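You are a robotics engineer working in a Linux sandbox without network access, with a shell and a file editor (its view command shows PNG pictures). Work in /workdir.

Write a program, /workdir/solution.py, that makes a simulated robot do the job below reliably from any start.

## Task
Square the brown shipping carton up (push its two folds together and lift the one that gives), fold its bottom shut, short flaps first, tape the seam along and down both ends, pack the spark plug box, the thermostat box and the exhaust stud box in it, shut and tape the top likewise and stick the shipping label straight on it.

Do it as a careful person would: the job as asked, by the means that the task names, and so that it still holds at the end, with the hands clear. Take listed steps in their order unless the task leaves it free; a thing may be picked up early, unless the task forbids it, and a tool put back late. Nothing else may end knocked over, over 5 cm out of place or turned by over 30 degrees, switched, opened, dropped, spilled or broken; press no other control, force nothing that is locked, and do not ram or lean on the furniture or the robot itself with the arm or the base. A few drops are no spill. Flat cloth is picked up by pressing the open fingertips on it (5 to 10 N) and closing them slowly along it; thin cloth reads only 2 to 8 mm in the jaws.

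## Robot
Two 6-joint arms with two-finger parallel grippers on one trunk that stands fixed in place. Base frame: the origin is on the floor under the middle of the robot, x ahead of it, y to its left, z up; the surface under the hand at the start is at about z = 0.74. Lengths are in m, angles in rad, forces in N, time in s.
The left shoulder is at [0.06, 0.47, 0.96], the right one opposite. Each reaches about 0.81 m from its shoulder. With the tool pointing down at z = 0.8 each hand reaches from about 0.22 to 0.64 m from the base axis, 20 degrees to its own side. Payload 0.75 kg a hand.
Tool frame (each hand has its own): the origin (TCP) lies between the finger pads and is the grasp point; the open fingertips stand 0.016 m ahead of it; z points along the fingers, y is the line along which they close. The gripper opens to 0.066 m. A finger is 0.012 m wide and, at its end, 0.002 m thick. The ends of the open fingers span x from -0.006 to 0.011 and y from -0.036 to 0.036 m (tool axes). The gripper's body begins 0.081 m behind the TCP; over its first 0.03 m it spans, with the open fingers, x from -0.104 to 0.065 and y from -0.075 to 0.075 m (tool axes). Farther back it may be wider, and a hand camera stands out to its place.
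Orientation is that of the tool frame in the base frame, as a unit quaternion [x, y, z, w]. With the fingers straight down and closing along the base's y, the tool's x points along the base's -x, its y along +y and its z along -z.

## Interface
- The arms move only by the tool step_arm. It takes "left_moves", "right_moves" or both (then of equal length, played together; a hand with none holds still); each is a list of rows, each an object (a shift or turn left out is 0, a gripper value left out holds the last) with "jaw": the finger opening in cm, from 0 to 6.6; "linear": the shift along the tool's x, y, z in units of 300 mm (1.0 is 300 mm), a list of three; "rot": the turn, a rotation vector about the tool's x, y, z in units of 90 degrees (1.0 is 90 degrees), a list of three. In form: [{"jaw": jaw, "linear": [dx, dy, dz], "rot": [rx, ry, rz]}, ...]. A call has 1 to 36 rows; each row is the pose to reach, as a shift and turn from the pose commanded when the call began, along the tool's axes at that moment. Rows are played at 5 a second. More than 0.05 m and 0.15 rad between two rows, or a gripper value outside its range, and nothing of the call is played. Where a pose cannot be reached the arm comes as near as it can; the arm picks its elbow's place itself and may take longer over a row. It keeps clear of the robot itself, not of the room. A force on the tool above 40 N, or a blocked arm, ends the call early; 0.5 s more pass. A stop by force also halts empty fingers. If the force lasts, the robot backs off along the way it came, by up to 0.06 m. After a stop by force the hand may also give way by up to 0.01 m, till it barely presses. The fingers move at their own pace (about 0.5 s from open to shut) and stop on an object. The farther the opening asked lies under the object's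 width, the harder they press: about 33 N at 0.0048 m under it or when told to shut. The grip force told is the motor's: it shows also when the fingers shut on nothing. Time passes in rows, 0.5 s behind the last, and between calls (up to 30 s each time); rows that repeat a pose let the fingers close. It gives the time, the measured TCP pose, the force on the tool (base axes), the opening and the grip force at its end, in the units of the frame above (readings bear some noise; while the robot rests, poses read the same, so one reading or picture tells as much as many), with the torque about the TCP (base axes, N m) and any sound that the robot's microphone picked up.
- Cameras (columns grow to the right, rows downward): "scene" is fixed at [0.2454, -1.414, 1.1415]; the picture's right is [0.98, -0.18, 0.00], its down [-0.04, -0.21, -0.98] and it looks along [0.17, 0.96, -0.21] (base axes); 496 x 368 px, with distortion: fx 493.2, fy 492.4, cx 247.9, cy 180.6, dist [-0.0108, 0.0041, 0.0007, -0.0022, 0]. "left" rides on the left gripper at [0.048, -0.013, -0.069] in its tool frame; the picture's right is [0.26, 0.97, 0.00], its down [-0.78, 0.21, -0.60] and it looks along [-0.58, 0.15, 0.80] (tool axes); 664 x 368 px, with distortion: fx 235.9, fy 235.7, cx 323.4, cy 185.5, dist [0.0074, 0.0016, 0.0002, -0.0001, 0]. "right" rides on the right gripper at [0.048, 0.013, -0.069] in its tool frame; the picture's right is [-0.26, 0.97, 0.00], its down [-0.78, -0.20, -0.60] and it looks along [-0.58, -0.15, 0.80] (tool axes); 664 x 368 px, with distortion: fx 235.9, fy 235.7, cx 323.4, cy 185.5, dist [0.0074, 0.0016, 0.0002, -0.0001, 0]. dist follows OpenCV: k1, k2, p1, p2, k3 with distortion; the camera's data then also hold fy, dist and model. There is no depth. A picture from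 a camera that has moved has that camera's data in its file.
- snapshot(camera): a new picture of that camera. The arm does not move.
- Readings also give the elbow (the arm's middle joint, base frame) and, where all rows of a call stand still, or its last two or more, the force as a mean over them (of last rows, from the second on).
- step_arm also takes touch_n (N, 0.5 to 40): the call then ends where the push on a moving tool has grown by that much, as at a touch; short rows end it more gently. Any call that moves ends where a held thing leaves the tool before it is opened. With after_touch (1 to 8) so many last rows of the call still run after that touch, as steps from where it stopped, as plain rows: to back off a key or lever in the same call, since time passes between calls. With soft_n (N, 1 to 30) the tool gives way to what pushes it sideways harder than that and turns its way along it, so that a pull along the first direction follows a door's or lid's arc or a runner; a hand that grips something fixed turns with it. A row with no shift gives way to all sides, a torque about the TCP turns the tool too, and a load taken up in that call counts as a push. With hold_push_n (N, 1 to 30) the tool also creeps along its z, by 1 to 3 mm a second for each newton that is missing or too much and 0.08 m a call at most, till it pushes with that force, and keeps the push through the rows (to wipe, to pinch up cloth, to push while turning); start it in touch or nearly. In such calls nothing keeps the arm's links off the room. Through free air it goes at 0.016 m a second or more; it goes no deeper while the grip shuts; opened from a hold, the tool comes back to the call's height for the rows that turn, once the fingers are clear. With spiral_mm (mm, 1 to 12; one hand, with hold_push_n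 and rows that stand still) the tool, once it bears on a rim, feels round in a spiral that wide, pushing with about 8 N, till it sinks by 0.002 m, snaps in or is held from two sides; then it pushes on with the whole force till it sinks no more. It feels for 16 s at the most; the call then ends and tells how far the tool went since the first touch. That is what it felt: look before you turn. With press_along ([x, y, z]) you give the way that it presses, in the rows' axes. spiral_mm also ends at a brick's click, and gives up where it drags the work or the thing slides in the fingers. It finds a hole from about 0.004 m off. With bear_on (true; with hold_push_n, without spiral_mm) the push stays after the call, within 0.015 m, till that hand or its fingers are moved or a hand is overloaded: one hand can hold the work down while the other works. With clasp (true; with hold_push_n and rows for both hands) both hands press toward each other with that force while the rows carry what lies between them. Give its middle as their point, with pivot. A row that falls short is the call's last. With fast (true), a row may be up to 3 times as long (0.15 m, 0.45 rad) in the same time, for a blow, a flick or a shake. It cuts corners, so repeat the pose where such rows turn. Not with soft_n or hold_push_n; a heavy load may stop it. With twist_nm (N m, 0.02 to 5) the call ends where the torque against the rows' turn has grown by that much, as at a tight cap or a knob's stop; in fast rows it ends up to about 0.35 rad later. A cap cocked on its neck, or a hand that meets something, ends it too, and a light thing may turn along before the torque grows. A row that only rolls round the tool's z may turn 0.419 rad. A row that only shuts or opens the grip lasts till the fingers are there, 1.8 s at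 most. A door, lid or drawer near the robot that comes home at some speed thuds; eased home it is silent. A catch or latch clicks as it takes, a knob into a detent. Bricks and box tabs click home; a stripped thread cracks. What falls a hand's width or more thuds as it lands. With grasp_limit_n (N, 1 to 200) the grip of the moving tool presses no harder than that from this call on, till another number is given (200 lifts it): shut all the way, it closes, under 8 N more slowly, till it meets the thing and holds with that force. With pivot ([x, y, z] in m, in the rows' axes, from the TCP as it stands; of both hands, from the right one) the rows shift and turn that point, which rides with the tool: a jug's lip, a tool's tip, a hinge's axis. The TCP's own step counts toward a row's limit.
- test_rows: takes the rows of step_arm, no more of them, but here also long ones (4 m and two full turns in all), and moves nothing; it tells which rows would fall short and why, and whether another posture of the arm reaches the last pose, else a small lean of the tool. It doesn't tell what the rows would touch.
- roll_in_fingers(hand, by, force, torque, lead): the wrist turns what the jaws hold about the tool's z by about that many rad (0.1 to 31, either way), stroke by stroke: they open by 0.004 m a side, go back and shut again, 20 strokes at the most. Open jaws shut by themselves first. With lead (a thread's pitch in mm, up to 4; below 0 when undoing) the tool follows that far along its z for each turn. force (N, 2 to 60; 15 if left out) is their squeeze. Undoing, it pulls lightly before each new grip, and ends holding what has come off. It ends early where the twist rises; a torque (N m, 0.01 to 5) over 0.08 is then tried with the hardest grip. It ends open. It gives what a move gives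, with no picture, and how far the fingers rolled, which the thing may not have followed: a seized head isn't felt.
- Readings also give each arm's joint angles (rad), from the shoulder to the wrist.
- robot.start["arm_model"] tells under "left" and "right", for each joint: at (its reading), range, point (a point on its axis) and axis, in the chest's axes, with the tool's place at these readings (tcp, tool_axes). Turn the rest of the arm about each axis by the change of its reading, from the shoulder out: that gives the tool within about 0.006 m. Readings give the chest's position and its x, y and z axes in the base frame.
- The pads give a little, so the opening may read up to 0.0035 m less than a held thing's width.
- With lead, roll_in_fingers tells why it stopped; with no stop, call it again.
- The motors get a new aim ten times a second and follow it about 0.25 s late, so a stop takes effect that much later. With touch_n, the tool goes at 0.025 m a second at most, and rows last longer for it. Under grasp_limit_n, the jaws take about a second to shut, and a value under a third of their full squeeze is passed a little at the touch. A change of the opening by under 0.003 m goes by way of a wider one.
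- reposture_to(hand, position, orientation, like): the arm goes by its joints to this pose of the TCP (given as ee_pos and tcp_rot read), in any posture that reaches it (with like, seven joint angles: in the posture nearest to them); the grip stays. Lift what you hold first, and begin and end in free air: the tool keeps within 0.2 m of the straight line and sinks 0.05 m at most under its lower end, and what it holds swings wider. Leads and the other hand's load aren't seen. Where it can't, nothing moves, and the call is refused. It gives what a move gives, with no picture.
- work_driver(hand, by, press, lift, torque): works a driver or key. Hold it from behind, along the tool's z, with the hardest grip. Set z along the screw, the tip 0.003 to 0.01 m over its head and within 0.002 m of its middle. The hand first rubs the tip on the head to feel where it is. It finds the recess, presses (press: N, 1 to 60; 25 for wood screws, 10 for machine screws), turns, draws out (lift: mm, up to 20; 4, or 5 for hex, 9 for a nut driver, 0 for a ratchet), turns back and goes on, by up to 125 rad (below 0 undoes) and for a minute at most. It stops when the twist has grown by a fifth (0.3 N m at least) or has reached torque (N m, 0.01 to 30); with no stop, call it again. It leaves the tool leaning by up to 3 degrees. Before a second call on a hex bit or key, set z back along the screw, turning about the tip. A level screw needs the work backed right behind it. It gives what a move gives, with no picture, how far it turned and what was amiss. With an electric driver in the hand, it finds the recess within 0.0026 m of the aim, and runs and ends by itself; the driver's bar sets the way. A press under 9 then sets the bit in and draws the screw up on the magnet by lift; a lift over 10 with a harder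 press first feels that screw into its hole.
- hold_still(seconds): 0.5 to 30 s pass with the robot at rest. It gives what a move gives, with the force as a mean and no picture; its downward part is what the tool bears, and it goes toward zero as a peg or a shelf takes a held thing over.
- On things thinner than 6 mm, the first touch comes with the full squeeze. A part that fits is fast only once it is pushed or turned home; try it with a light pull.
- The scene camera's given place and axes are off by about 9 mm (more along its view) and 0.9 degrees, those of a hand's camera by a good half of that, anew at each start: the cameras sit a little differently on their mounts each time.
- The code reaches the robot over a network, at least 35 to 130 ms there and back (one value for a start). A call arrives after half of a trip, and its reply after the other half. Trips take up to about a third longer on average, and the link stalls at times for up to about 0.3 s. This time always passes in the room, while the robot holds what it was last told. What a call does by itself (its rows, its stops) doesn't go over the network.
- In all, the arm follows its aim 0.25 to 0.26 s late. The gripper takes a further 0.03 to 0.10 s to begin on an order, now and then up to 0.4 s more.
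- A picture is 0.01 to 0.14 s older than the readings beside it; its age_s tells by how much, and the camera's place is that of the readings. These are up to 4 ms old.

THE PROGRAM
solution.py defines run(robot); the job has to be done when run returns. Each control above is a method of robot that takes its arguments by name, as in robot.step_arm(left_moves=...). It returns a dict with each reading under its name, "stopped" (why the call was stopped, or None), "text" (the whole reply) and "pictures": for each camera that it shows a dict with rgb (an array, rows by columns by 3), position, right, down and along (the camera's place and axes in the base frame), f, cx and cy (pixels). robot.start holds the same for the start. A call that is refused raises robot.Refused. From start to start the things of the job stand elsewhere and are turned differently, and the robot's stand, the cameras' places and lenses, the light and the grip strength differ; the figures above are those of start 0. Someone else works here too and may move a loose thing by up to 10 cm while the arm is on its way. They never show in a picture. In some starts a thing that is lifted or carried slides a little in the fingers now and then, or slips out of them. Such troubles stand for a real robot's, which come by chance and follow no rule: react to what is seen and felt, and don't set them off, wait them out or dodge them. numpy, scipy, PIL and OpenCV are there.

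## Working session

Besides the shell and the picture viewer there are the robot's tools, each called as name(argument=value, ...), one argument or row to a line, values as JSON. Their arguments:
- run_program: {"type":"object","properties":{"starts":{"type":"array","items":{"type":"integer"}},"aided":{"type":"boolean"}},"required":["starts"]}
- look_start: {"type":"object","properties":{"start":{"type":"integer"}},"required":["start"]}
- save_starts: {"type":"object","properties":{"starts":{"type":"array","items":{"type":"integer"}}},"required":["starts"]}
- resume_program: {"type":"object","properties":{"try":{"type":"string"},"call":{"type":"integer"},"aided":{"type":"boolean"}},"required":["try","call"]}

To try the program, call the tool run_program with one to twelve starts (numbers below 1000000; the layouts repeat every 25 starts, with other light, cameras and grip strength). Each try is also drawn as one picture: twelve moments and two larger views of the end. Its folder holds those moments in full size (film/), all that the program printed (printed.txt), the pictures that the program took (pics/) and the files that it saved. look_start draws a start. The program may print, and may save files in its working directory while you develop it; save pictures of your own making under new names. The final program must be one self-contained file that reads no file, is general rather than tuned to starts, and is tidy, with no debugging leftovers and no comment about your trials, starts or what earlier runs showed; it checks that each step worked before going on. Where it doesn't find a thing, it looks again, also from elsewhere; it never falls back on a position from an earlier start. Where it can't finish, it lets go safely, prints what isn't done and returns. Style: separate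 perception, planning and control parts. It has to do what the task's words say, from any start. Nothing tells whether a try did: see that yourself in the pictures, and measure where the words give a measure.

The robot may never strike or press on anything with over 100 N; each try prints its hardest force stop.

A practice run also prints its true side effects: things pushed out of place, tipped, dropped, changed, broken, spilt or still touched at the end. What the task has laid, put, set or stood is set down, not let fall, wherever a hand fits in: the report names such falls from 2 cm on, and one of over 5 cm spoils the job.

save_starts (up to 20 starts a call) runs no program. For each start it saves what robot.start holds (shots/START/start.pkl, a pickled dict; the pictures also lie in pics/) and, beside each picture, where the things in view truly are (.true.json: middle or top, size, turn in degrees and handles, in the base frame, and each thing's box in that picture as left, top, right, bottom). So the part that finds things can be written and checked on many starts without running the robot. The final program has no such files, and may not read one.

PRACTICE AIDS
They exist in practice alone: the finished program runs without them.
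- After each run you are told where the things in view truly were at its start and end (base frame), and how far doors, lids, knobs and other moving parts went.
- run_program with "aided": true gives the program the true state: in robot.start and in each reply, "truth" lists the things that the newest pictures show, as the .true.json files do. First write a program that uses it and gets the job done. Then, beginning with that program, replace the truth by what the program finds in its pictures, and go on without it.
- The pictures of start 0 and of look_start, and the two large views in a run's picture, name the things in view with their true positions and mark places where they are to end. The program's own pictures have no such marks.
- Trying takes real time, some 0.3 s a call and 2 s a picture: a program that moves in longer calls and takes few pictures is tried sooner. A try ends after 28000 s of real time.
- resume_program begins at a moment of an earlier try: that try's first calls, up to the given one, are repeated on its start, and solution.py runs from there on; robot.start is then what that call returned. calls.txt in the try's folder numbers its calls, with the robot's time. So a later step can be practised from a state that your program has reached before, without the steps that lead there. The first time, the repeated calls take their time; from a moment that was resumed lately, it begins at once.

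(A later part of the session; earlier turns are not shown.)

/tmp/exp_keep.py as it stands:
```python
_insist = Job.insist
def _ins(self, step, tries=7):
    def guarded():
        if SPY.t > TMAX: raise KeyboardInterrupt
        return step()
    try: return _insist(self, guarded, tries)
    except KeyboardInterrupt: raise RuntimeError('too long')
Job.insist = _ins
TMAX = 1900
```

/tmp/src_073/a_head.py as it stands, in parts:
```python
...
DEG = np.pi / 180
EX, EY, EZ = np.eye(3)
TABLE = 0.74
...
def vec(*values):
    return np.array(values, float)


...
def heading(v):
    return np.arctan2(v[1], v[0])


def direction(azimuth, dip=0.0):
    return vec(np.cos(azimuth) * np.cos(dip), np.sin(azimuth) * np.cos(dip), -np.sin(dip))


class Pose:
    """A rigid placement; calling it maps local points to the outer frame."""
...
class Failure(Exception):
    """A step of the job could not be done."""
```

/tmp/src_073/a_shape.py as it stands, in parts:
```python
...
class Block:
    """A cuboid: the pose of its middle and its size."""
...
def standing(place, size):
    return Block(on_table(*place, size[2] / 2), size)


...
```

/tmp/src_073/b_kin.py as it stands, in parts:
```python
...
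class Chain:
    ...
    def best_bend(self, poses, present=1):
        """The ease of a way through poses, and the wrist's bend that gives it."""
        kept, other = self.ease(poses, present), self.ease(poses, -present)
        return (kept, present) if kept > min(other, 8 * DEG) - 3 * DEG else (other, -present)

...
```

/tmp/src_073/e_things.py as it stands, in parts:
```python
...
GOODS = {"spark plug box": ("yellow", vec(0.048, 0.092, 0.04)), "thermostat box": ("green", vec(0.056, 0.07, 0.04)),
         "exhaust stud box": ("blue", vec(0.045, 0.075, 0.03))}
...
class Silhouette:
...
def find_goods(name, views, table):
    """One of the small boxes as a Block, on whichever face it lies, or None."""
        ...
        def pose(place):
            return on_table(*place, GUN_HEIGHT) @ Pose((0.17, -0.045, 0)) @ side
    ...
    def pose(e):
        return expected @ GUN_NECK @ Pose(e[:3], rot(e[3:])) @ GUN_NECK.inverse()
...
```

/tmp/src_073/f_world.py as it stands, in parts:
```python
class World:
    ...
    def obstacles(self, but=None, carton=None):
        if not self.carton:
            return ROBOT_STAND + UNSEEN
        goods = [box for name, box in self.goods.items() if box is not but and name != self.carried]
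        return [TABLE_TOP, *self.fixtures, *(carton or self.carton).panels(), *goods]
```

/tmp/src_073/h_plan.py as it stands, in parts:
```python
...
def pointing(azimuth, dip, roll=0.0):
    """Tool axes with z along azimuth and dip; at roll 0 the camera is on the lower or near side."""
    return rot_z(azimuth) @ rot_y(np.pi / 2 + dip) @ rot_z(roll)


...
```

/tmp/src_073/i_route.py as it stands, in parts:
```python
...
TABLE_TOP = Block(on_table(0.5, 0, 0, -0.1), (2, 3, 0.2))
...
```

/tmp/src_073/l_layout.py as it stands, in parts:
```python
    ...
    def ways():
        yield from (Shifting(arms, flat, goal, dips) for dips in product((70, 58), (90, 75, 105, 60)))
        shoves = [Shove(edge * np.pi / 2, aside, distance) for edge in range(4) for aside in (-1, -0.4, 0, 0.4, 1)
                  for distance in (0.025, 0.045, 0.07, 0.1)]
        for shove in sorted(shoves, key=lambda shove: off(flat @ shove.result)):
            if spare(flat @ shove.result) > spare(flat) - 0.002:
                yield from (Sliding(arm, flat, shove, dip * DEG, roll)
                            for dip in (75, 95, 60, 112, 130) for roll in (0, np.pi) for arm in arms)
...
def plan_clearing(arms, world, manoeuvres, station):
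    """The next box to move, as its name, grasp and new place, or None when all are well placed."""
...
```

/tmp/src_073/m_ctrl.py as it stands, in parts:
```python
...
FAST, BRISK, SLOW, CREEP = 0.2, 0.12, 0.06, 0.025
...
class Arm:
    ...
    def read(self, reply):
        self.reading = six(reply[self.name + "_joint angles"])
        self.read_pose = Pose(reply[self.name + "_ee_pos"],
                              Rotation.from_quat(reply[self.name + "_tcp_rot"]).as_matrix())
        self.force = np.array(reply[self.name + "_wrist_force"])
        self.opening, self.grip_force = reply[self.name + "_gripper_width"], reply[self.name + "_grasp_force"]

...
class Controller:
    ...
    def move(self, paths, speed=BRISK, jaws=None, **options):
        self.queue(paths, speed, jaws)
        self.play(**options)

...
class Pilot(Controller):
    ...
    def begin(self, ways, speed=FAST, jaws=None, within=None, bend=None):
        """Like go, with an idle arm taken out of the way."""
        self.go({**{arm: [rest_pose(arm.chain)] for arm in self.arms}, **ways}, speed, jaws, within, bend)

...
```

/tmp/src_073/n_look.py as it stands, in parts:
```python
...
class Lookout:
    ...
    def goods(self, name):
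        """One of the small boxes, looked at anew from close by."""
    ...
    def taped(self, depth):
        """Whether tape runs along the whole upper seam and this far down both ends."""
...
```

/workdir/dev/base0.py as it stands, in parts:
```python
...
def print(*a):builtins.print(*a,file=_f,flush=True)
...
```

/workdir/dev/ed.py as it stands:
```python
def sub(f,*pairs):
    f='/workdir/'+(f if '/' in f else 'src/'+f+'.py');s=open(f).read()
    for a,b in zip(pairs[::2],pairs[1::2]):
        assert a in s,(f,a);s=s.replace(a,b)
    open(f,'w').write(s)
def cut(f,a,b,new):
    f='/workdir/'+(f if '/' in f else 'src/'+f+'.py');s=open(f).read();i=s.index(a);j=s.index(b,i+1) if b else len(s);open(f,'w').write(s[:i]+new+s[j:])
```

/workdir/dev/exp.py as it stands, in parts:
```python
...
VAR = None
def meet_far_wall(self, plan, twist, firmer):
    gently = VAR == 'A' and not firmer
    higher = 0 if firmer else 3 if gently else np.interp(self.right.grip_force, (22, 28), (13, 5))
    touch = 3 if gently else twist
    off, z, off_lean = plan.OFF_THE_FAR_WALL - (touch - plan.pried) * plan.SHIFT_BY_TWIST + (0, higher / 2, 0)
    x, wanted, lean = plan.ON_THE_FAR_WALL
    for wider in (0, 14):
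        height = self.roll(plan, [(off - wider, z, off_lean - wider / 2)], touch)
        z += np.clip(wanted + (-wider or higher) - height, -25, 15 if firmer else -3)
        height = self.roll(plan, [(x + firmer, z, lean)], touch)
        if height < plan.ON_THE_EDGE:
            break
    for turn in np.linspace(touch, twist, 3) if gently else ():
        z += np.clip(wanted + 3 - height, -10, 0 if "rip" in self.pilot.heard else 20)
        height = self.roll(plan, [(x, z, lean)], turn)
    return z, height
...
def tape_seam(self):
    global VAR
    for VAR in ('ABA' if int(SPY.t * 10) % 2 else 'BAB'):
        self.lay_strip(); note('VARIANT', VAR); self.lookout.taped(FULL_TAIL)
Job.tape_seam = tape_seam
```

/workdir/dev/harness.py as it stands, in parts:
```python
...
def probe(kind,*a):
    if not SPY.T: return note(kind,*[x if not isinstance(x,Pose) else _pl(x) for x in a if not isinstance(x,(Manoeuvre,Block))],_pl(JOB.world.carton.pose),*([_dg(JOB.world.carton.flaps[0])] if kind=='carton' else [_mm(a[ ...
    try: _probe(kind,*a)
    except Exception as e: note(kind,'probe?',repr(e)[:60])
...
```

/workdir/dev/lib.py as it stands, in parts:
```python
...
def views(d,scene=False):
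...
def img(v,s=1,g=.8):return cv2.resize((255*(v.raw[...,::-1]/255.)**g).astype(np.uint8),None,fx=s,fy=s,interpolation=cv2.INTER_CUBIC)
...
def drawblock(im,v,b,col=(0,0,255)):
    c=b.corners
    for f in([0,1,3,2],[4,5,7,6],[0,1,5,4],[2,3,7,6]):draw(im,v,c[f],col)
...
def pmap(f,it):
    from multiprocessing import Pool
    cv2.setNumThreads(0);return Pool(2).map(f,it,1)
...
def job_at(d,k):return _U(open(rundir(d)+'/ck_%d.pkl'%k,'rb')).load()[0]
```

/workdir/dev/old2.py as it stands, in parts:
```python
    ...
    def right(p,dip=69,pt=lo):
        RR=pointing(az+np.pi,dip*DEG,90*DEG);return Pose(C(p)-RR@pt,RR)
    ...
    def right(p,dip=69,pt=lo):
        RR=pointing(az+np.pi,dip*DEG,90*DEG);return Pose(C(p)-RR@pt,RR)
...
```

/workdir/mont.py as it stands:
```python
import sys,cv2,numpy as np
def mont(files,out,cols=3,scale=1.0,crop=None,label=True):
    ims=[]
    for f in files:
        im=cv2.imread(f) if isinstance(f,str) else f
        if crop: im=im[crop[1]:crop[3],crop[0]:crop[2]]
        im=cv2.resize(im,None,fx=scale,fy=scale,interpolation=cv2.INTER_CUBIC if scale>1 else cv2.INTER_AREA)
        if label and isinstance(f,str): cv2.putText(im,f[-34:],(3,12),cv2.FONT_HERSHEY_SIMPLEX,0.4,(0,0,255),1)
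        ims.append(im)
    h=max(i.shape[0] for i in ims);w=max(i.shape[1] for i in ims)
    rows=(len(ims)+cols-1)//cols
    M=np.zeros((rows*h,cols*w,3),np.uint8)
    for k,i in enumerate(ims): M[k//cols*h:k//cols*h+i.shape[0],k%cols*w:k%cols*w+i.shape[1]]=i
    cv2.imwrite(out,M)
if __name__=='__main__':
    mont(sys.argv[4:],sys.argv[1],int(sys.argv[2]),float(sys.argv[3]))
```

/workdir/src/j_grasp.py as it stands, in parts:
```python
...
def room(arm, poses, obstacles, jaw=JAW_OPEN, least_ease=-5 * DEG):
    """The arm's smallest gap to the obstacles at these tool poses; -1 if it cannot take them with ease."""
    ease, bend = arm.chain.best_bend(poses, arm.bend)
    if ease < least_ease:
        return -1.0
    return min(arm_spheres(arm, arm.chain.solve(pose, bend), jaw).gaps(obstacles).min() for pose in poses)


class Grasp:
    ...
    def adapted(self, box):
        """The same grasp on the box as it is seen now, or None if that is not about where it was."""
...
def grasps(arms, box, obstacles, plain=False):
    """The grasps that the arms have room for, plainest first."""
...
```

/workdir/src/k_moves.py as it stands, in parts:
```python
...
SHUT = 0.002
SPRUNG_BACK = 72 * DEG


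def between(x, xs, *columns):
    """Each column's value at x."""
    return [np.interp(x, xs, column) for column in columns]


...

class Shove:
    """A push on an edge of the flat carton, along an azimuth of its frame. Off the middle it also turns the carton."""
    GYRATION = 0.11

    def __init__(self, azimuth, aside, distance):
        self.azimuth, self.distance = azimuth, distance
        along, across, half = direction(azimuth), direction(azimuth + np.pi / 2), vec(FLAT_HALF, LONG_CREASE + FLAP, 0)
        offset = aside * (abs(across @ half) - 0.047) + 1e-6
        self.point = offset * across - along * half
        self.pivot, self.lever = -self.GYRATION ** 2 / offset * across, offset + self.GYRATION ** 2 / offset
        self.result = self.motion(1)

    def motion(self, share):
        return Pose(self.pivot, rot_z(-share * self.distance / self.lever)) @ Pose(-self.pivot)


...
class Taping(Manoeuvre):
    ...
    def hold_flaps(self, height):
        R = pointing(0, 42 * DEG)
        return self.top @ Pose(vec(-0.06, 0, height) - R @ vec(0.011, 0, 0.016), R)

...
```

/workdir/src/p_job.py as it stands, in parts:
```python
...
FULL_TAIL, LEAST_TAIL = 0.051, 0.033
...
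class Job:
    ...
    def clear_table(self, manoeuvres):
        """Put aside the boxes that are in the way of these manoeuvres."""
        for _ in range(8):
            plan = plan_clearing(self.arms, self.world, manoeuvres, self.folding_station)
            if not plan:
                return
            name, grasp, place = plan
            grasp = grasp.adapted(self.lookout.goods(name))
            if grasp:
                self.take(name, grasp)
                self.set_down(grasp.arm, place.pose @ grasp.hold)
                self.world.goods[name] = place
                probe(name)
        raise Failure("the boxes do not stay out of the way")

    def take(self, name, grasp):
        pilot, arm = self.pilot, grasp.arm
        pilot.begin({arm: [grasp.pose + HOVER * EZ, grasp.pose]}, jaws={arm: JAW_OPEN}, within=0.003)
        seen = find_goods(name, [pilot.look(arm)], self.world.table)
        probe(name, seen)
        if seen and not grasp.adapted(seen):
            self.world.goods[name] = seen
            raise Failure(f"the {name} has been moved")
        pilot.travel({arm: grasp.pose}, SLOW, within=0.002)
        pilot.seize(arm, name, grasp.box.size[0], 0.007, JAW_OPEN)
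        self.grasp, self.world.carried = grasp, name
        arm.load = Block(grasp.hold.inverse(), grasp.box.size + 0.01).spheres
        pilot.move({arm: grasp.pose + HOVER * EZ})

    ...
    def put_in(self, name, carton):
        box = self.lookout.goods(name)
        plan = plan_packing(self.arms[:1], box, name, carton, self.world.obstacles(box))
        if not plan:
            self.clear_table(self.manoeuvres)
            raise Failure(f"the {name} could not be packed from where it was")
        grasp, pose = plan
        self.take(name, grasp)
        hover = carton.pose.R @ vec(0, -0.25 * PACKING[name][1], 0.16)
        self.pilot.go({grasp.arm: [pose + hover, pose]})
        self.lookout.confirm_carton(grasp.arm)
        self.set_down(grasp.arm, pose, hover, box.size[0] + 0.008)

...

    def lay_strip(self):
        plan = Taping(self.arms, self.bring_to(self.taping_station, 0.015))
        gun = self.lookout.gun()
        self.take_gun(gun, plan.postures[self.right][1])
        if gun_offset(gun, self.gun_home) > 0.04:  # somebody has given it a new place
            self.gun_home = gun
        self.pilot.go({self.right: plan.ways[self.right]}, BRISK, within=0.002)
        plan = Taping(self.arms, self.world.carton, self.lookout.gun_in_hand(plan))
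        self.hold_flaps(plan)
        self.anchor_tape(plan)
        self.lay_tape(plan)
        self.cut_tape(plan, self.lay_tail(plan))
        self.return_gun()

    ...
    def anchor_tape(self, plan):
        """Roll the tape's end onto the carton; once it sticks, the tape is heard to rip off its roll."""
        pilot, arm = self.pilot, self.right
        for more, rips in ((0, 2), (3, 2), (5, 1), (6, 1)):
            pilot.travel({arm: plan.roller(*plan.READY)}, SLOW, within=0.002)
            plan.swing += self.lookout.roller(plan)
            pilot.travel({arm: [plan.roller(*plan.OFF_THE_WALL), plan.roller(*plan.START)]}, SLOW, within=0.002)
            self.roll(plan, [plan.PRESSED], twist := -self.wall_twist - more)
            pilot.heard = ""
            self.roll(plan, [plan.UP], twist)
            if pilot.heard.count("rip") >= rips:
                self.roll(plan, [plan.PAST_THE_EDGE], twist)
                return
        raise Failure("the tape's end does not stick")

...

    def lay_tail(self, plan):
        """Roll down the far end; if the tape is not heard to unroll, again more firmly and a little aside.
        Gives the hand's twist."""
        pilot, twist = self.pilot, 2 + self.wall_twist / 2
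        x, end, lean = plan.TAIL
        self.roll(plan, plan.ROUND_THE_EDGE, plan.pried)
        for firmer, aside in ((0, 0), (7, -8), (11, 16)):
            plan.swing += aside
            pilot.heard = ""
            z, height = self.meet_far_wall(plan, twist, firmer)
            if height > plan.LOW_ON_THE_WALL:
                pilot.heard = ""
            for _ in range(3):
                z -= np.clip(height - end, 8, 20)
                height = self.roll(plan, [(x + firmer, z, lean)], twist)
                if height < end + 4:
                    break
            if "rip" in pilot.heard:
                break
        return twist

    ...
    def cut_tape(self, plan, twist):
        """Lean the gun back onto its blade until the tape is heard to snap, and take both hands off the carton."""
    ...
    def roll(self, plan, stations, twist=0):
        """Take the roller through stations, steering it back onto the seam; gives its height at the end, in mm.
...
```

```bash
cd /workdir && cp /tmp/exp_keep.py dev/exp.py; grep -E '^\[(40[3-7]) ' runs/075_start46/out.txt | cut -c1-140;  grep -E '^\[(249|25[0-6]) ' runs/075_start106/out.txt | cut -c1-140; cut -c1-200 runs/075_start29/out.txt | head -20; sed -n '/^def plan_clearing/,/^def plan_label/p' src/l_layout.py; grep -n "^def \|^class " src/l_layout.py
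```

```text
[403 806s] roll -150,-31,62,11 K -1,-1,-1 true -135,6,-12 read -136,12,-12 lean 70,3 F 14,-6,-4 w21.9 
[404 808s] roll -117,-35,69,11 K 5,-1,-1 true -122,7,-1 read -116,14,2 lean 75,3 F -27,10,-4 w21.9 rip
[405 812s] roll -164,-35,55,11 K 5,-1,-1 true -156,11,-9 read -151,18,-8 lean 62,1 F -4,2,-10 w21.9 
[406 816s] roll -117,-60,69,11 K 5,-1,-1 true -126,-5,-65 read -119,14,-61 lean 69,-3 F -3,1,0 w23.4 
[407 817s] roll -111,-68,69,11 K 5,-1,-1 true -125,-4,-67 read -120,15,-65 lean 67,-2 F -23,9,-11 w23.7 
[249 495s] roll -150,-31,62,11 K -1,-4,-1 true -135,11,-15 read -135,12,-13 lean 69,5 F 24,-10,-4 w21.9 
[250 498s] roll -117,-34,69,11 K 1,-4,-1 true -122,8,0 read -118,13,5 lean 72,5 F -31,11,-2 w22.1 
[251 502s] roll -164,-34,55,11 K 1,-4,-1 true -155,11,-10 read -149,17,-5 lean 59,4 F -2,-1,-12 w22.1 
[252 506s] roll -117,-59,69,11 K 1,-4,-1 true -125,0,-70 read -120,14,-61 lean 68,1 F -8,4,1 w23.2 
[253 507s] roll -111,-67,69,11 K 1,-4,-1 true -127,0,-67 read -122,15,-60 lean 65,1 F -27,9,-9 w23.6 
[254 511s] roll -136,-14,62,11 K 1,-4,-1 true -145,10,-10 read -139,17,-3 lean 59,3 F -16,7,-8 w23.6 
[255 514s] roll -110,-39,69,11 K 1,-4,-1 true -125,7,-58 read -125,15,-57 lean 64,3 F -9,3,0 w24.3 rip
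[256 515s] roll -104,-47,69,11 K 1,-4,-1 true -126,12,-56 read -128,17,-58 lean 62,4 F -25,9,-9 w24.8 
[30 49s] calibration [0.88 0.92 0.99 0.95 1 0.99 0.99 0.99 0.96 0.88 0.98 0.9 0.77]
[33 57s] survey flat (481,-247,746 -87) 2,2,0.0 gun 0,3,0.0 feeder -2,2,0.9 0,1,0.4 1,2,1.7 0,2,-0.8 st (370,-180,740 -90) (360,20,740 -75) (360,-170,740 -59)
[33 57s] DONE look over the table cpu 9 15:51:39
[34 63s] CHECKPOINT 0 63.1
[36 68s] exhau (444,59,755 -145) tilt 0 err 1,3,0.4
[40 76s] exhau (444,59,755 -145) tilt 0 err 1,2,-0.1
[50 94s] exhau (249,395,755 90) tilt 0 err 1,0,0.0
[52 99s] therm (550,-18,760 -78) tilt 0 err 1,0,1.6
[56 105s] therm (629,15,760 -77) tilt 0 err -5,0,76.8
[56 105s] TROUBLE Failure('the thermostat box has been moved') take:2658<clear_table:2645<place_flat_carton:2685<square_up:2709<guarded:3277
[58 108s] TROUBLE Failure('there is no way to put the thermostat box aside') plan_clearing:2030<clear_table:2639<place_flat_carton:2685<square_up:2709<guarded:3277
[60 112s] TROUBLE Failure('there is no way to put the thermostat box aside') plan_clearing:2030<clear_table:2639<place_flat_carton:2685<square_up:2709<guarded:3277
[62 116s] TROUBLE Failure('there is no way to put the thermostat box aside') plan_clearing:2030<clear_table:2639<place_flat_carton:2685<square_up:2709<guarded:3277
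[63 118s] TROUBLE Failure('there is no way to put the thermostat box aside') plan_clearing:2030<clear_table:2639<place_flat_carton:2685<square_up:2709<guarded:3277
[64 120s] TROUBLE Failure('there is no way to put the thermostat box aside') plan_clearing:2030<clear_table:2639<place_flat_carton:2685<square_up:2709<guarded:3277
[65 121s] TROUBLE Failure('there is no way to put the thermostat box aside') plan_clearing:2030<clear_table:2639<place_flat_carton:2685<square_up:2709<guarded:3277
[65 121s] Traceback plan_clearing:2030<clear_table:2639<place_flat_carton:2685<square_up:2709<guarded:3277<insist:2593<_ins:3278 Failure('there is no way to put the thermostat box aside')
def plan_clearing(arms, world, manoeuvres, station):
    """The next box to move, as its name, grasp and new place, or None when all are well placed."""
    carton = upright_carton(station, False).folded(0, Splaying.REST)
    rows = np.vstack([manoeuvre.volume.rows for manoeuvre in manoeuvres])
    reserved, misplaced = Spheres(rows[rows[:, 2] - rows[:, 3] < TABLE + 0.075]), []
    spare = {name: reserved.gaps([box])[0] for name, box in world.goods.items()}
    for name, box in world.goods.items():
        plan = spare[name] > 0.006 and plan_packing(arms[:1], box, name, carton, world.obstacles(box, carton))
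        if plan:
            reserved = Spheres(reserved.rows, hand_spheres(JAW_OPEN).at(plan[0].pose).rows)
        else:
            misplaced.append(name)
    for name in sorted(misplaced, key=lambda name: np.linalg.norm(world.goods[name].pose.p - arms[0].chain.shoulder)):
        plan = plan_parking(arms, name, world, reserved, carton)
        if plan:
            return name, *plan
    if misplaced:
        raise Failure(f"there is no way to put the {misplaced[0]} aside")
    return None
7:def appraise(make, fixtures, at_least):
21:def choose(options, fixtures, what):
34:def upright_carton(station, on_flaps):
38:def stations(table, ideal, xs, ys, yaws):
46:def plan_taping_station(arms, table, fixtures):
58:def plan_folding_station(arms, table, fixtures, taping_station):
74:def station_of(carton):
78:def plan_standing(arms, fixtures, carton, station):
90:def erecting(arms, fixtures, flat, station):
96:def plan_squaring_station(arms, table, fixtures, station):
104:def plan_sliding(arms, world, flat, goal):
128:def slidings(arms, world, flat, goal):
140:def plan_carrying(arms, fixtures, carton, station):
150:def plan_turning(arms, fixtures, carton, station):
157:def plan_righting(arm, obstacles, gun, goal):
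168:def plan_labelling(arms, carton, label):
183:def plan_labelling_station(arms, world):
197:def parking_places(box, table, reserved, others, side):
212:def plan_parking(arms, name, world, reserved, carton):
240:def plan_clearing(arms, world, manoeuvres, station):
```

View /workdir/runs/075_start29/film.png

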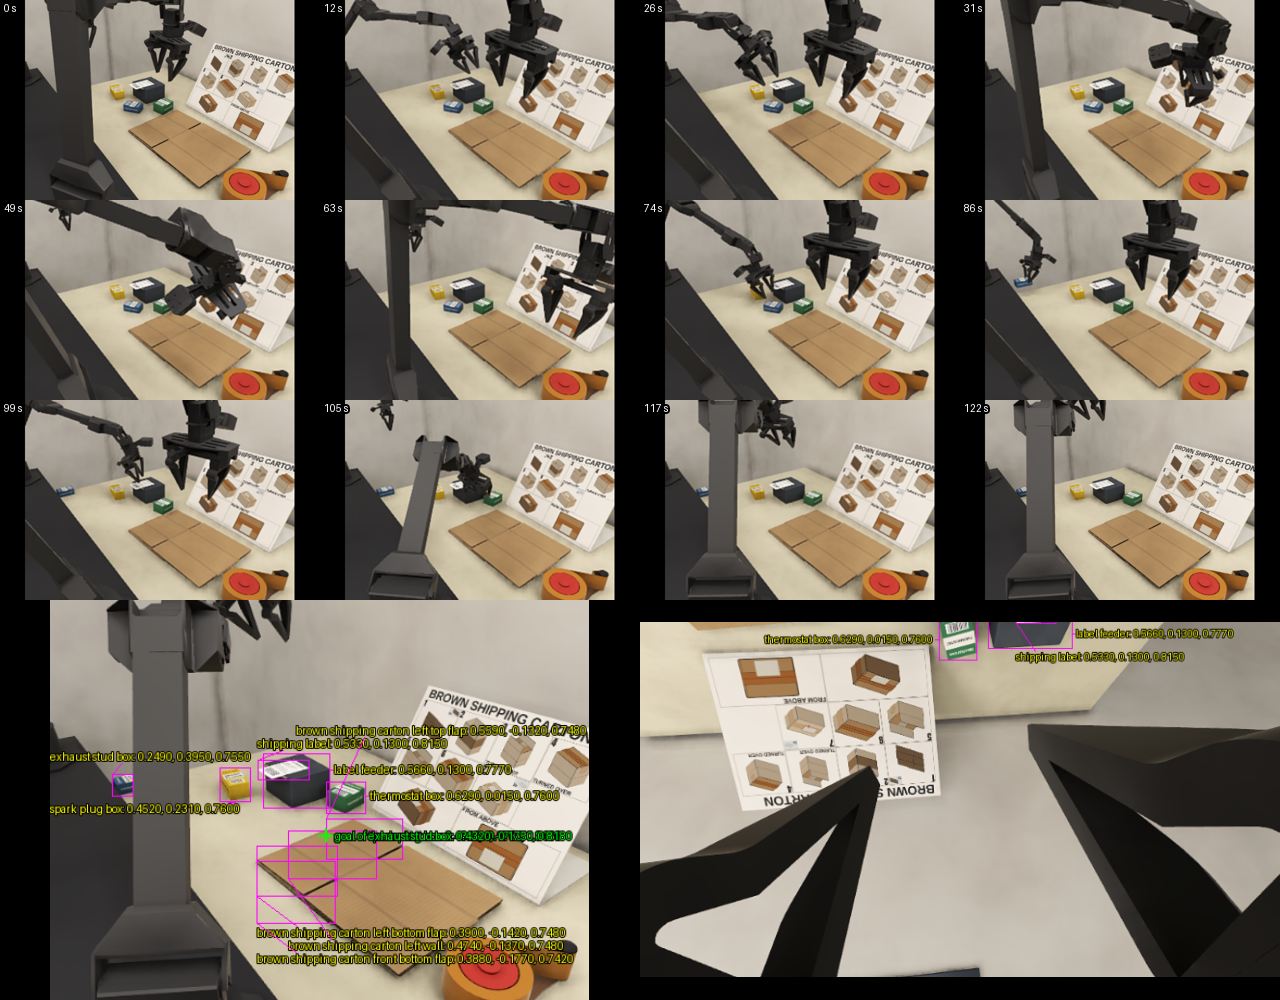

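```bash
cd /workdir && python3 - <<'EOF'
import re,glob,os
R=[]
for d in sorted(glob.glob('runs/07[1245]*')):
    g=float(open(d+'/gf.txt').read());prev=None;pp=None
    for l in open(d+'/out.txt'):
        m=re.match(r'\[(\d+) \d+s\] roll ([-\d,]+) (OLD)? ?K ([-\d,]+) (OLD)? ?true ([-\d,]+) read ([-\d,]+) lean ([-\d,]+) F ([-\d,]+) w([\d.]+) ?(.*)',l)
        if not m: continue
        f=lambda k:[int(x) for x in m[k].split(',')]
        c=dict(st=f(2),t=f(6),r=f(7),h=m[11],n=int(m[1]),K=f(4)[0],w=m[10])
        if prev and pp and pp['st'][2]==57 and prev['st'][2]==62 and c['st'][2]==69 and c['st'][3]>=6 and not d.startswith('runs/074'):
            R.append((g,prev['st'][1]-c['st'][1],prev['r'][2],prev['t'][2],prev['t'][0],c['t'][2],c['K']-prev['K'],c['h'].replace('rip','r').replace('snap','S').replace(', ',''),d[5:8]+'_'+d.split('start')[1]))
        pp,prev=prev,c
for lo,hi in((0,23.5),(23.5,29.5),(29.5,40)):
    print('grip',lo,hi,'  (sink, read off, true off, x, landed, slide, heard)')
    print(' | '.join('%d %d %d %d >%d k%d %s'%r[1:8] for r in sorted(R,key=lambda r:r[2]-r[1]) if lo<r[0]<hi))
EOF
sed -n '/^def parking_places/,/^def plan_clearing/p' src/l_layout.py; sed -n '/def goods/,/def gun(/p;/def search/,/^    def [a-r]/p' src/n_look.py; grep -n "def " src/n_look.py
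```

```text
grip 0 23.5   (sink, read off, true off, x, landed, slide, heard)
5 -25 -31 -139 >-45 k0 r | 10 -19 -21 -137 >-59 k0 Sr | 10 -19 -19 -133 >-60 k0 Sr | 13 -16 -9 -128 >-29 k12 r | 3 -18 -15 -136 >-29 k3 r | 3 -15 -16 -129 >-41 k0 r | 3 -14 -14 -133 >0 k7  | 3 -14 -12 -135 >1 k5 r | 3 -14 -20 -139 >-38 k0 r | 3 -14 -14 -134 >-30 k4 r | 3 -14 -17 -132 >-36 k0 r | 3 -13 -15 -135 >0 k2  | 4 -12 -12 -135 >-1 k6 r
grip 23.5 29.5   (sink, read off, true off, x, landed, slide, heard)
5 -30 -27 -125 >-30 k11  | 5 -26 -20 -129 >-28 k11 r | 10 -20 -19 -130 >-44 k0 rr | 5 -25 -19 -135 >-43 k6 r | 7 -22 -21 -138 >-45 k0 r | 6 -23 -20 -135 >-29 k7 r | 6 -23 -26 -139 >-45 k0 rr | 9 -20 -22 -136 >-43 k0 r | 3 -24 -24 -131 >-55 k1 r | 3 -18 -14 -126 >-18 k14 r | 4 -15 -13 -126 >-20 k11 
grip 29.5 40   (sink, read off, true off, x, landed, slide, heard)
10 -20 -20 -136 >-42 k0 r | 5 -25 -20 -125 >-29 k5 r | 10 -19 -18 -136 >-44 k0 r | 17 -12 -3 -128 >-1 k3 r | 11 -18 -19 -141 >-39 k0 r | 5 -24 -18 -127 >-25 k5 r | 7 -22 -24 -132 >-37 k0 r | 5 -24 -24 -135 >-42 k1 r | 6 -23 -25 -127 >-48 k0 rr | 11 -18 -16 -137 >-40 k0 r | 8 -21 -17 -130 >-37 k0 r | 9 -20 -15 -133 >-29 k4 r | 7 -22 -22 -138 >-40 k0 r | 5 -24 -21 -126 >-28 k8 r
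def parking_places(box, table, reserved, others, side):
    """Places for a box, clear of the reserved Spheres and of other things; the roomy ones to this side come first."""
    places = []
    for x, y, yaw in product(np.arange(0.22, 0.62, 0.015), np.arange(-0.1, 0.52, 0.015), np.arange(0, 180, 30) * DEG):
        if table.distance(vec(x, y, TABLE)) > 0 or reserved.distance(vec(x, y, TABLE + 0.02)) < 0.03:
            continue
        place = standing((x, y, yaw), box.size)
        if table.distance(Block(on_table(x, y, yaw), (box.size + 0.02) * (1, 1, 0)).corners).max() < 1e-6:
            spare = reserved.gaps([place])[0]
            apart = min(min(other.distance(place.edges).min(), place.distance(other.edges).min()) for other in others)
            if spare > 0.015 and apart > 0.014:
                places.append((2 * min(spare, 0.04) + min(apart, 0.035) + 0.25 * side * y - 0.1 * x, place))
    return [place for _, place in sorted(places, key=lambda entry: -entry[0])]


def plan_parking(arms, name, world, reserved, carton):
    """A grasp and a place for a box that is in the way or cannot be packed from where it is, or None.
    Where the left hand cannot bring it straight to a good place, it is first brought within easy reach."""
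    box, left = world.goods[name], arms[:1]
    obstacles = world.obstacles(box)
    others = [other for other in world.things if isinstance(other, Block) and other is not box]

    def packable(goal):
        return plan_packing(left, goal, name, carton, others + [TABLE_TOP] + carton.panels())

    def handy(goal):
        return any(grasps(left, goal, obstacles, plain=True))
    panels = Spheres(*(panel.spheres.rows for panel in world.carton.panels()))
    aims = [(arms[0], reserved, packable)] + [(arm, panels, handy) for arm in arms if not handy(box)]
    for arm, keep_clear, suits in aims:
        holds = list(islice(grasps([arm], box, obstacles), 4))
        places = parking_places(box, world.table, keep_clear, others, arm.chain.side) if holds else []
        for place in places[:600:2] + places[600::5]:
            for grasp, half_turn in product(holds, (0, np.pi)):
                goal = Block(place.pose @ Pose(R=rot_z(half_turn)), box.size)
                pose = goal.pose @ grasp.hold
                if room(arm, [pose + HOVER * EZ, pose], obstacles) > 0.007:
                    if suits(goal):
                        return grasp, goal
                    break
    return None


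def plan_clearing(arms, world, manoeuvres, station):
    def search(self, what, find, views):
        """What a finder makes of these pictures or, failing that, of more that are taken all over the table."""
        places = [(self.left, 0.42, 0.28), (self.right, 0.45, -0.55), (self.left, 0.5, 0.05), (self.left, 0.3, 0.1),
                  (self.right, 0.5, -0.2), (self.right, 0.3, -0.2), (self.right, 0.45, 0.0)]
        found = find(views)
        while found is None and places:
            arm, x, y = places.pop(0)
            found = find(self.watch(vec(x, y, TABLE), [arm], dip=85 * DEG))
        if found is None:
            raise Failure(f"the {what} is nowhere to be seen")
        return found

    def calibrate(self):
    def goods(self, name):
        """One of the small boxes, looked at anew from close by."""
        place = self.world.goods[name].pose.p
        arm = min(self.arms, key=lambda arm: np.linalg.norm(arm.chain.shoulder - place) - 0.1 * arm.chain.side)
        box = self.search(name, partial(find_goods, name, table=self.world.table),
                          self.watch(place, [arm], 0.25, dip=85 * DEG))
        self.world.goods[name] = box
        probe(name)
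        return box

    def gun(self):
10:    def __init__(self, pilot, world):
16:    def look_from(self, poses):
21:    def watch(self, target, arms, distance=0.33, azimuth=None, dip=68 * DEG):
25:    def overview(self, roll=0.0):
31:    def search(self, what, find, views):
43:    def calibrate(self):
70:    def survey(self):
83:    def flat_carton(self, expected):
85:        def find(views):
94:    def carton(self, expected):
112:    def known_carton(self):
115:    def confirm_carton(self, arm):
125:    def goods(self, name):
135:    def gun(self):
148:    def gun_in_hand(self, plan):
156:    def roller(self, plan):
162:    def packed(self, name):
168:    def taped(self, depth):
180:    def label_on_feeder(self):
193:    def label_in_hand(self, plan):
200:    def label_on_carton(self, plan):
```

```bash
cd /workdir && cat > /tmp/s.py <<'EOF'
exec(open('/workdir/dev/lib.py').read())
J=job_at('075_start29',0);W=J.world
n='thermostat box';W.goods['exhaust stud box']=standing((.249,.395,90*DEG),W.goods['exhaust stud box'].size)
print(W.goods[n].pose.yaw/DEG,W.goods[n].size)
for yaw in(-77,0):
    W.goods[n]=b=standing((.629,.015,yaw*DEG),W.goods[n].size);t=time.time()
    for a in J.arms: print(yaw,a.name,[np.round(np.array(g.way)/vec(DEG,DEG,1,DEG,DEG),2).tolist() for g in islice(grasps([a],b,W.obstacles(b)),3)],round(time.time()-t))
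    try:
        p=plan_clearing(J.arms,W,J.manoeuvres,J.folding_station);print(p[0],p[1].arm.name,p[2].pose.p)
    except Failure as e:print(e)
V=views('075_start29');v=[v for v in V if v.n==56][0]
f=find_goods(n,[v],W.table);print(f.pose.p,f.pose.yaw/DEG,f.size)
im=img(v,1.5);drawblock(im,v,f);cv2.imwrite('/tmp/v.png',im)
EOF
OMP_NUM_THREADS=1 python3 /tmp/s.py; sed -n '/^def find_goods/,/^def [g-z]/p' src/e_things.py | head -60; cat src/f_world.py
```

```text
103.73939190153034 [0.056 0.07  0.04 ]
-77 left [] 0
-77 right [] 0
there is no way to put the thermostat box aside
0 left [] 0
0 right [] 0
there is no way to put the thermostat box aside
[0.6237 0.0154 0.76  ] -0.18022988739325035 [0.056 0.07  0.04 ]
def find_goods(name, views, table):
    """One of the small boxes as a Block, on whichever face it lies, or None."""
    colour, size = GOODS[name]
    silhouettes, middle = convex_silhouettes(views, lambda view: view.mask(colour), table, 0.025, size[1], 0.0006)
    if not silhouettes:
        return None
    for lying in (size, size[[2, 1, 0]], size[[2, 0, 1]]):
        def block(place):
            return Block(on_table(*place, lying[2] / 2), lying)
        place, off = fit_model(lambda place: all_misfits(silhouettes, [block(place).edges]),
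                               [(*middle, yaw) for yaw in np.arange(4) * 45 * DEG], vec(0.03, 0.03, 1), (5, 1.5))
        if off < 0.08:
            return block(place)
    return None


def find_feeder(views, table):
    """The label feeder's pose, or None."""
    silhouettes, middle = convex_silhouettes(views, lambda view: (view.dark_patches[0] > 0) & ~view.robot_mask,
                                             table, 0.045, 0.12, 0.004)
    if not silhouettes:
        return None
    place, off = fit_model(lambda place: all_misfits(silhouettes, [on_table(*place)(FEEDER.edges)]),
                           [(*middle, yaw) for yaw in vec(-30, 0, 30) * DEG], vec(0.03, 0.03, 0.5), (5, 1.5))
    return on_table(*place) if off < 0.15 else None


def find_leaflet(views, table):
    """The sloping leaflet at the back of the table as a Block, found by its white lower margin; or None."""
    top = TopView(0.005, cell=0.006, x=(table.pose.p[0], table.pose.p[0] + 0.22), y=(-0.75, 0.1))
    place, fit = top.best(top.votes(views, lambda view: view.white_mask),
                          lambda x, y: framed(x - 0.015, y, 0.015, 0.21, 0.03) * (x < 0.03),
                          0.25, np.arange(-30, 31, 3) * DEG)
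    slope = Block(Pose(R=rot_y(30 * DEG)) @ Pose((0.03, 0, 0.15)), (0.07, 0.44, 0.32))
    return slope.at(on_table(*place)) if fit > 0.15 else None


def gun_silhouettes(view, red):


class World:
    """What is known of the things on the table. The tape gun is not listed while held, nor a box once packed."""

    def __init__(self):
        self.table = self.leaflet = self.feeder = self.gun = self.carton = self.carried = None
        self.goods = {}

    @property
    def furniture(self):
        return ROBOT_STAND + [FEEDER.at(self.feeder), LABEL.at(self.feeder)] + ([self.leaflet] if self.leaflet else [])

    @property
    def fixtures(self):
        """The things that are to stay where they are."""
        return self.furniture + ([GUN.at(self.gun)] if self.gun else [])

    @property
    def things(self):
        return self.fixtures + list(self.goods.values())

    def obstacles(self, but=None, carton=None):
        if not self.carton:
            return ROBOT_STAND + UNSEEN
        goods = [box for name, box in self.goods.items() if box is not but and name != self.carried]
        return [TABLE_TOP, *self.fixtures, *(carton or self.carton).panels(), *goods]
```

View /tmp/v.png

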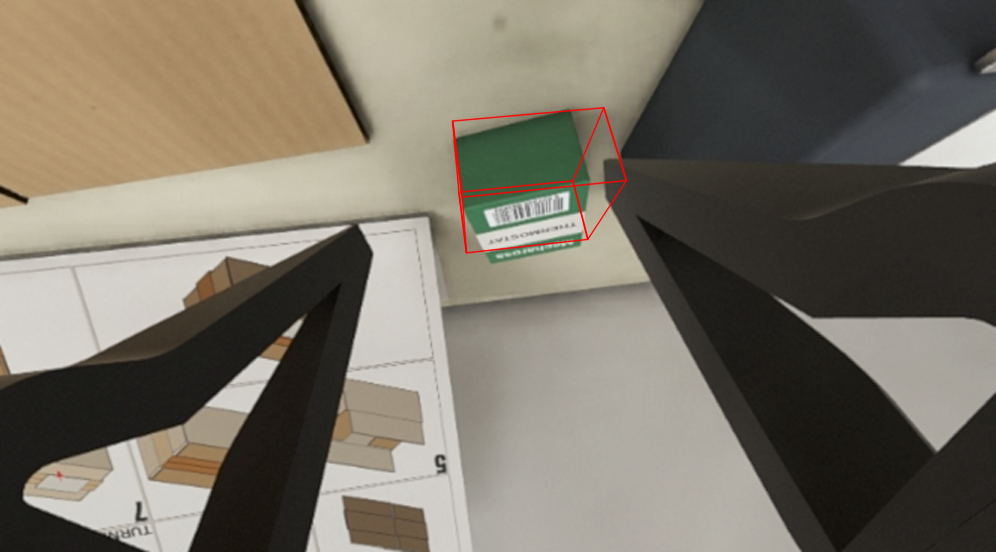

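```bash
cd /workdir && cat > /tmp/e.py <<'EOF'
exec(open('/workdir/dev/ed.py').read())
sub('k_moves','''class Shove:
''','''class Dragging(Manoeuvre):
    """The fingertips press on top of a box that they cannot get round, and draw it over the table."""

    def __init__(self, arm, box, shift, turn, dip):
        self.arm, self.goal = arm, Block(box.pose + shift, box.size)
        R = pointing(heading(box.pose.p - arm.chain.shoulder) + turn, dip)
        on_top = Pose(box.pose(EZ * box.size[2] / 2) - R @ LOWER_EDGE, R)
        self.ways = {arm: [on_top + 0.03 * EZ, on_top, on_top + shift, on_top + shift + 0.04 * EZ]}
        self.jaws = {arm: 0.022}


class Shove:
''','''SPRUNG_BACK = 72 * DEG
''','''SPRUNG_BACK = 72 * DEG
LOWER_EDGE = vec(0.011, 0, 0.016)
''','''R @ vec(0.011, 0, 0.016), R)''','''R @ LOWER_EDGE, R)''')
sub('l_layout','''def plan_clearing(arms, world, manoeuvres, station):
    """The next box to move, as its name, grasp and new place, or None when all are well placed."""
''','''def plan_dragging(arms, name, world):
    """A Dragging to a free place where a hand can take the box."""
    box = world.goods[name]
    obstacles = world.obstacles(box)
    for distance, azimuth in product((0.06, 0.09, 0.03), sorted(range(-120, 121, 30), key=abs)):
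        shift = -distance * direction(azimuth * DEG)
        way = [Block(box.pose + share * shift, box.size) for share in (0.4, 0.7, 1)]
        gap = min(other.distance(place.edges).min() for other in obstacles for place in way if other is not TABLE_TOP)
        on_the_table = world.table.distance(way[-1].corners * (1, 1, 0) + TABLE * EZ).max() < 1e-6
        if gap > 0.004 and on_the_table and any(grasps(arms, way[-1], obstacles)):
            for dip, turn, arm in product((60, 50, 40, 32, 25), (0, 15, -15, 30, -30), arms):
                plan = Dragging(arm, box, shift, turn * DEG, dip * DEG)
                if room(arm, plan.ways[arm], obstacles, plan.jaws[arm]) > 0.007:
                    return plan
    raise Failure(f"there is no way to put the {name} aside")


def plan_clearing(arms, world, manoeuvres, station):
    """The next box to move, as its name, grasp and new place, or None when all are well placed.
    A box that cannot be lifted to a better place comes without grasp and place."""
''','''    if misplaced:
        raise Failure(f"there is no way to put the {misplaced[0]} aside")
    return None
''','''    return (misplaced[0], None, None) if misplaced else None
''')
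sub('p_job','''            grasp = grasp.adapted(self.lookout.goods(name))
            if grasp:
                self.take(name, grasp)
''','''            box = self.lookout.goods(name)
            if not grasp:
                self.drag(name)
            elif grasp := grasp.adapted(box):
                self.take(name, grasp)
''','''        for _ in range(8):
            plan = plan_clearing''','''        for _ in range(9):
            plan = plan_clearing''','''    def take(self, name, grasp):
''','''    def drag(self, name):
        pilot, plan = self.pilot, plan_dragging(self.arms, name, self.world)
        arm, way = plan.arm, plan.ways[plan.arm]
        pilot.begin(plan.ways, jaws=plan.jaws, within=0.003)
        for pose in way[1:3]:
            pilot.move({arm: pose - 0.012 * EZ}, CREEP)
            probe("state", "drag")
        pilot.move({arm: way[3]}, SLOW)
        self.world.goods[name] = plan.goal
        self.lookout.goods(name)

    def take(self, name, grasp):
''',
'''                self.lay_strip()
                if not self.lookout.taped(LEAST_TAIL):''','''                self.lay_strip(higher=5)
                if not self.lookout.taped(LEAST_TAIL):''',
'''    def lay_strip(self):
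''','''    def lay_strip(self, higher=0):
        """Lay one strip; the roller may meet the far wall some mm higher than usual."""
''',
'self.cut_tape(plan, self.lay_tail(plan))','self.cut_tape(plan, self.lay_tail(plan, higher))',
'def lay_tail(self, plan):','def lay_tail(self, plan, higher):',
'''            pilot.heard = ""
            z, height = self.meet_far_wall(plan, twist, firmer)
''','''            z, height = self.meet_far_wall(plan, twist, firmer, higher)
''')
cut('p_job','    def meet_far_wall(','    @property\n    def wall_twist','''    def meet_far_wall(self, plan, twist, firmer, higher):
        """Set the roller on the far wall, sinking all the while lest it ride up over the edge; a weak grip lets it
        drop by itself. Gives the height that it was sent to and the one that it has."""
        off, z, off_lean = plan.OFF_THE_FAR_WALL - (twist - plan.pried) * plan.SHIFT_BY_TWIST + (0, higher, 0)
        x, wanted, lean = plan.ON_THE_FAR_WALL
        drop, least = between(self.right.grip_force, (23, 26), (9, 0), (3, 5))
        for wider in (0, 14):
            height = self.roll(plan, [(off - wider, z, off_lean - wider / 2)], twist)
            z += np.clip(wanted + drop + (-5 if wider else higher) - height, -25, 15 if firmer else -least)
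            self.pilot.heard = ""
            height = self.roll(plan, [(x + firmer, z, lean)], twist)
            if height < plan.ON_THE_EDGE:
                break
        return z, height

''')
EOF
python3 /tmp/e.py; cat > /tmp/s.py <<'EOF'
exec(open('/workdir/dev/lib.py').read())
def one(d):
    J=job_at(d,0);W=J.world;rng=np.random.default_rng(1);o=[]
    if d=='075_start29':
        n='thermostat box';b0=W.goods[n];W.goods[n]=standing((.629,.015,-77*DEG),b0.size);t=time.time();p=plan_dragging(J.arms,n,W);o.append((p.arm.name,p.goal.pose.p,p.ways[p.arm][1].R[:,2],time.time()-t));W.goods[n]=b0
    N=G=D=0;T=0
    for n in GOODS:
        b0=W.goods[n]
        for k in range(14):
            s=rng.uniform(.05,.1)*direction(rng.uniform(0,6.3));b=Block(b0.pose+s,b0.size);W.goods[n]=b;ob=W.obstacles(b)
            if min(x.distance(b.edges).min() for x in ob[1:])<.008 or W.table.distance(b.corners*(1,1,0)+TABLE*EZ).max()>0: continue
            N+=1
            if not any(grasps(J.arms,b,ob)):
                G+=1;t=time.time()
                try: plan_dragging(J.arms,n,W);D+=1
                except Failure: o.append((n[:4],b.pose.p[:2].round(2)))
                T=max(T,time.time()-t)
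        W.goods[n]=b0
    return d,N,G,D,round(T),o
print(*pmap(one,['075_start29','075_start37','075_start27','075_start106','075_start49','075_start109']),sep='\n')
EOF
OMP_NUM_THREADS=1 timeout 170 python3 /tmp/s.py
```

```text
multiprocessing.pool.RemoteTraceback: 
"""
Traceback (most recent call last):
  File "/tmp/s.py", line 5, in one
    n='thermostat box';b0=W.goods[n];W.goods[n]=standing((.629,.015,-77*DEG),b0.size);t=time.time();p=plan_dragging(J.arms,n,W);o.append((p.arm.name,p.goal.pose.p,p.ways[p.arm][1].R[:,2],time.time()-t));W.goods[n]=b0
                                                                                                      ~~~~~~~~~~~~~^^^^^^^^^^^^
  File "/workdir/solution.py", line 2039, in plan_dragging
    TURN_RADIUS, LEAST_BEND = 0.3, 0.07
        ^^^^^^^^^^^^^^^^^^^^^^^^^^^^^^^
Failure: there is no way to put the thermostat box aside
"""

The above exception was the direct cause of the following exception:

Traceback (most recent call last):
  File "/tmp/s.py", line 20, in <module>
    print(*pmap(one,['075_start29','075_start37','075_start27','075_start106','075_start49','075_start109']),sep='\n')
           ~~~~^^^^^^^^^^^^^^^^^^^^^^^^^^^^^^^^^^^^^^^^^^^^^^^^^^^^^^^^^^^^^^^^^^^^^^^^^^^^^^^^^^^^^^^^^^^^^
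  File "<string>", line 63, in pmap
Failure: there is no way to put the thermostat box aside
```

```bash
cd /workdir && cat > /tmp/s2.py <<'EOF'
exec(open('/workdir/dev/lib.py').read())
J=job_at('075_start29',0);W=J.world
n='thermostat box';b=W.goods[n]=standing((.629,.015,-77*DEG),W.goods[n].size);ob=W.obstacles(b)
print([type(o).__name__[0] for o in ob]);print(np.round([o.distance(b.edges).min() for o in ob],3))
for dist,az in product((.06,.09),(0,30,-30)):
    s=-dist*direction(az*DEG);way=[Block(b.pose+k*s,b.size) for k in(.4,.7,1)]
    print(dist,az,np.round([min(o.distance(p.edges).min() for o in ob[1:]) for p in way],3),any(grasps(J.arms,way[-1],ob)))
for dip in(60,50,40,32,25,18):
  for a in J.arms:
    o=[]
    for turn in (0,15,-15):
        p=Dragging(a,b,-.06*EX,turn*DEG,dip*DEG);e,bend=a.chain.best_bend(p.ways[a],a.bend);o.append('%.0f %.3f'%(e/DEG,room(a,p.ways[a],ob,.022)))
    print(dip,a.name,o)
EOF
OMP_NUM_THREADS=1 python3 /tmp/s2.py; sed -n '/def ease/,/def best_bend/p;/def stretched_by/,+8p' src/b_kin.py; grep -n "SPAN\|REACH" src/b_kin.py
```

```text
['B', 'B', 'B', 'B', 'B', 'B', 'B', 'S', 'B', 'B', 'B', 'B', 'B', 'B', 'B', 'B', 'B', 'B', 'B', 'B', 'B', 'B']
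[-0.     0.416  0.56   0.541  0.029  0.075  0.024  0.463  0.087  0.267  0.2    0.091  0.186  0.312  0.26   0.182  0.036  0.256  0.186  0.037  0.192  0.105]
0.06 0 [0.024 0.022 0.022] True
0.06 30 [0.017 0.017 0.009] True
0.06 -30 [ 0.016  0.001 -0.008] False
0.09 0 [0.022 0.022 0.017] True
0.09 30 [0.019 0.008 0.   ] True
0.09 -30 [ 0.005 -0.009 -0.023] False
60 left ['-inf -1.000', '-inf -1.000', '-inf -1.000']
60 right ['-inf -1.000', '-inf -1.000', '-inf -1.000']
50 left ['-inf -1.000', '-inf -1.000', '-inf -1.000']
50 right ['-inf -1.000', '-inf -1.000', '-inf -1.000']
40 left ['-inf -1.000', '-inf -1.000', '-inf -1.000']
40 right ['-inf -1.000', '-inf -1.000', '-inf -1.000']
32 left ['-inf -1.000', '-inf -1.000', '-inf -1.000']
32 right ['-inf -1.000', '-inf -1.000', '-inf -1.000']
25 left ['-inf -1.000', '-inf -1.000', '-inf -1.000']
25 right ['-inf -1.000', '-inf -1.000', '-inf -1.000']
18 left ['-inf -1.000', '-inf -1.000', '-inf -1.000']
18 right ['-inf -1.000', '-inf -1.000', '-inf -1.000']
    def stretched_by(self, pose):
        """Whether the elbow is so straight at this tool pose that its friction reads like a collision."""
        return np.linalg.norm(pose(-HAND * EZ) - self.shoulder) > 0.575

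    def crowded_by(self, pose):
        """Whether the wrist comes down on the robot's trunk at this tool pose."""
        ahead, _, above = pose(-HAND * EZ) - self.shoulder
        return ahead < 0.08 and above < -0.025

    def ease(self, poses, bend):
        """How far the arm stays from a stretched elbow, a straight wrist and its limits on a way through poses."""
        way = [self.solve(pose, bend) for pose in poses]
        if len(poses) > 1 and all(q is not None for q in way):
            way += [self.solve(a.toward(b, 0.5), bend) for a, b in zip(poses, poses[1:])]
            way[::2], way[1::2] = way[:len(poses)], way[len(poses):]
        if any(q is None for q in way) or np.abs(np.diff(way, axis=0)).max(initial=0) > 1.3:
            return -np.inf
        way = np.array(way)
        spare = np.minimum(way - self.low, self.high - way)
        spare[:, 3::2] *= np.minimum(1, np.abs(way[:, 4:5]))  # the straighter the wrist, the faster its two rolls turn
        return min(way[:, 2].min() - 55 * DEG, np.abs(way[:, 4]).min() - 8 * DEG, spare.min())

    def best_bend(self, poses, present=1):
```

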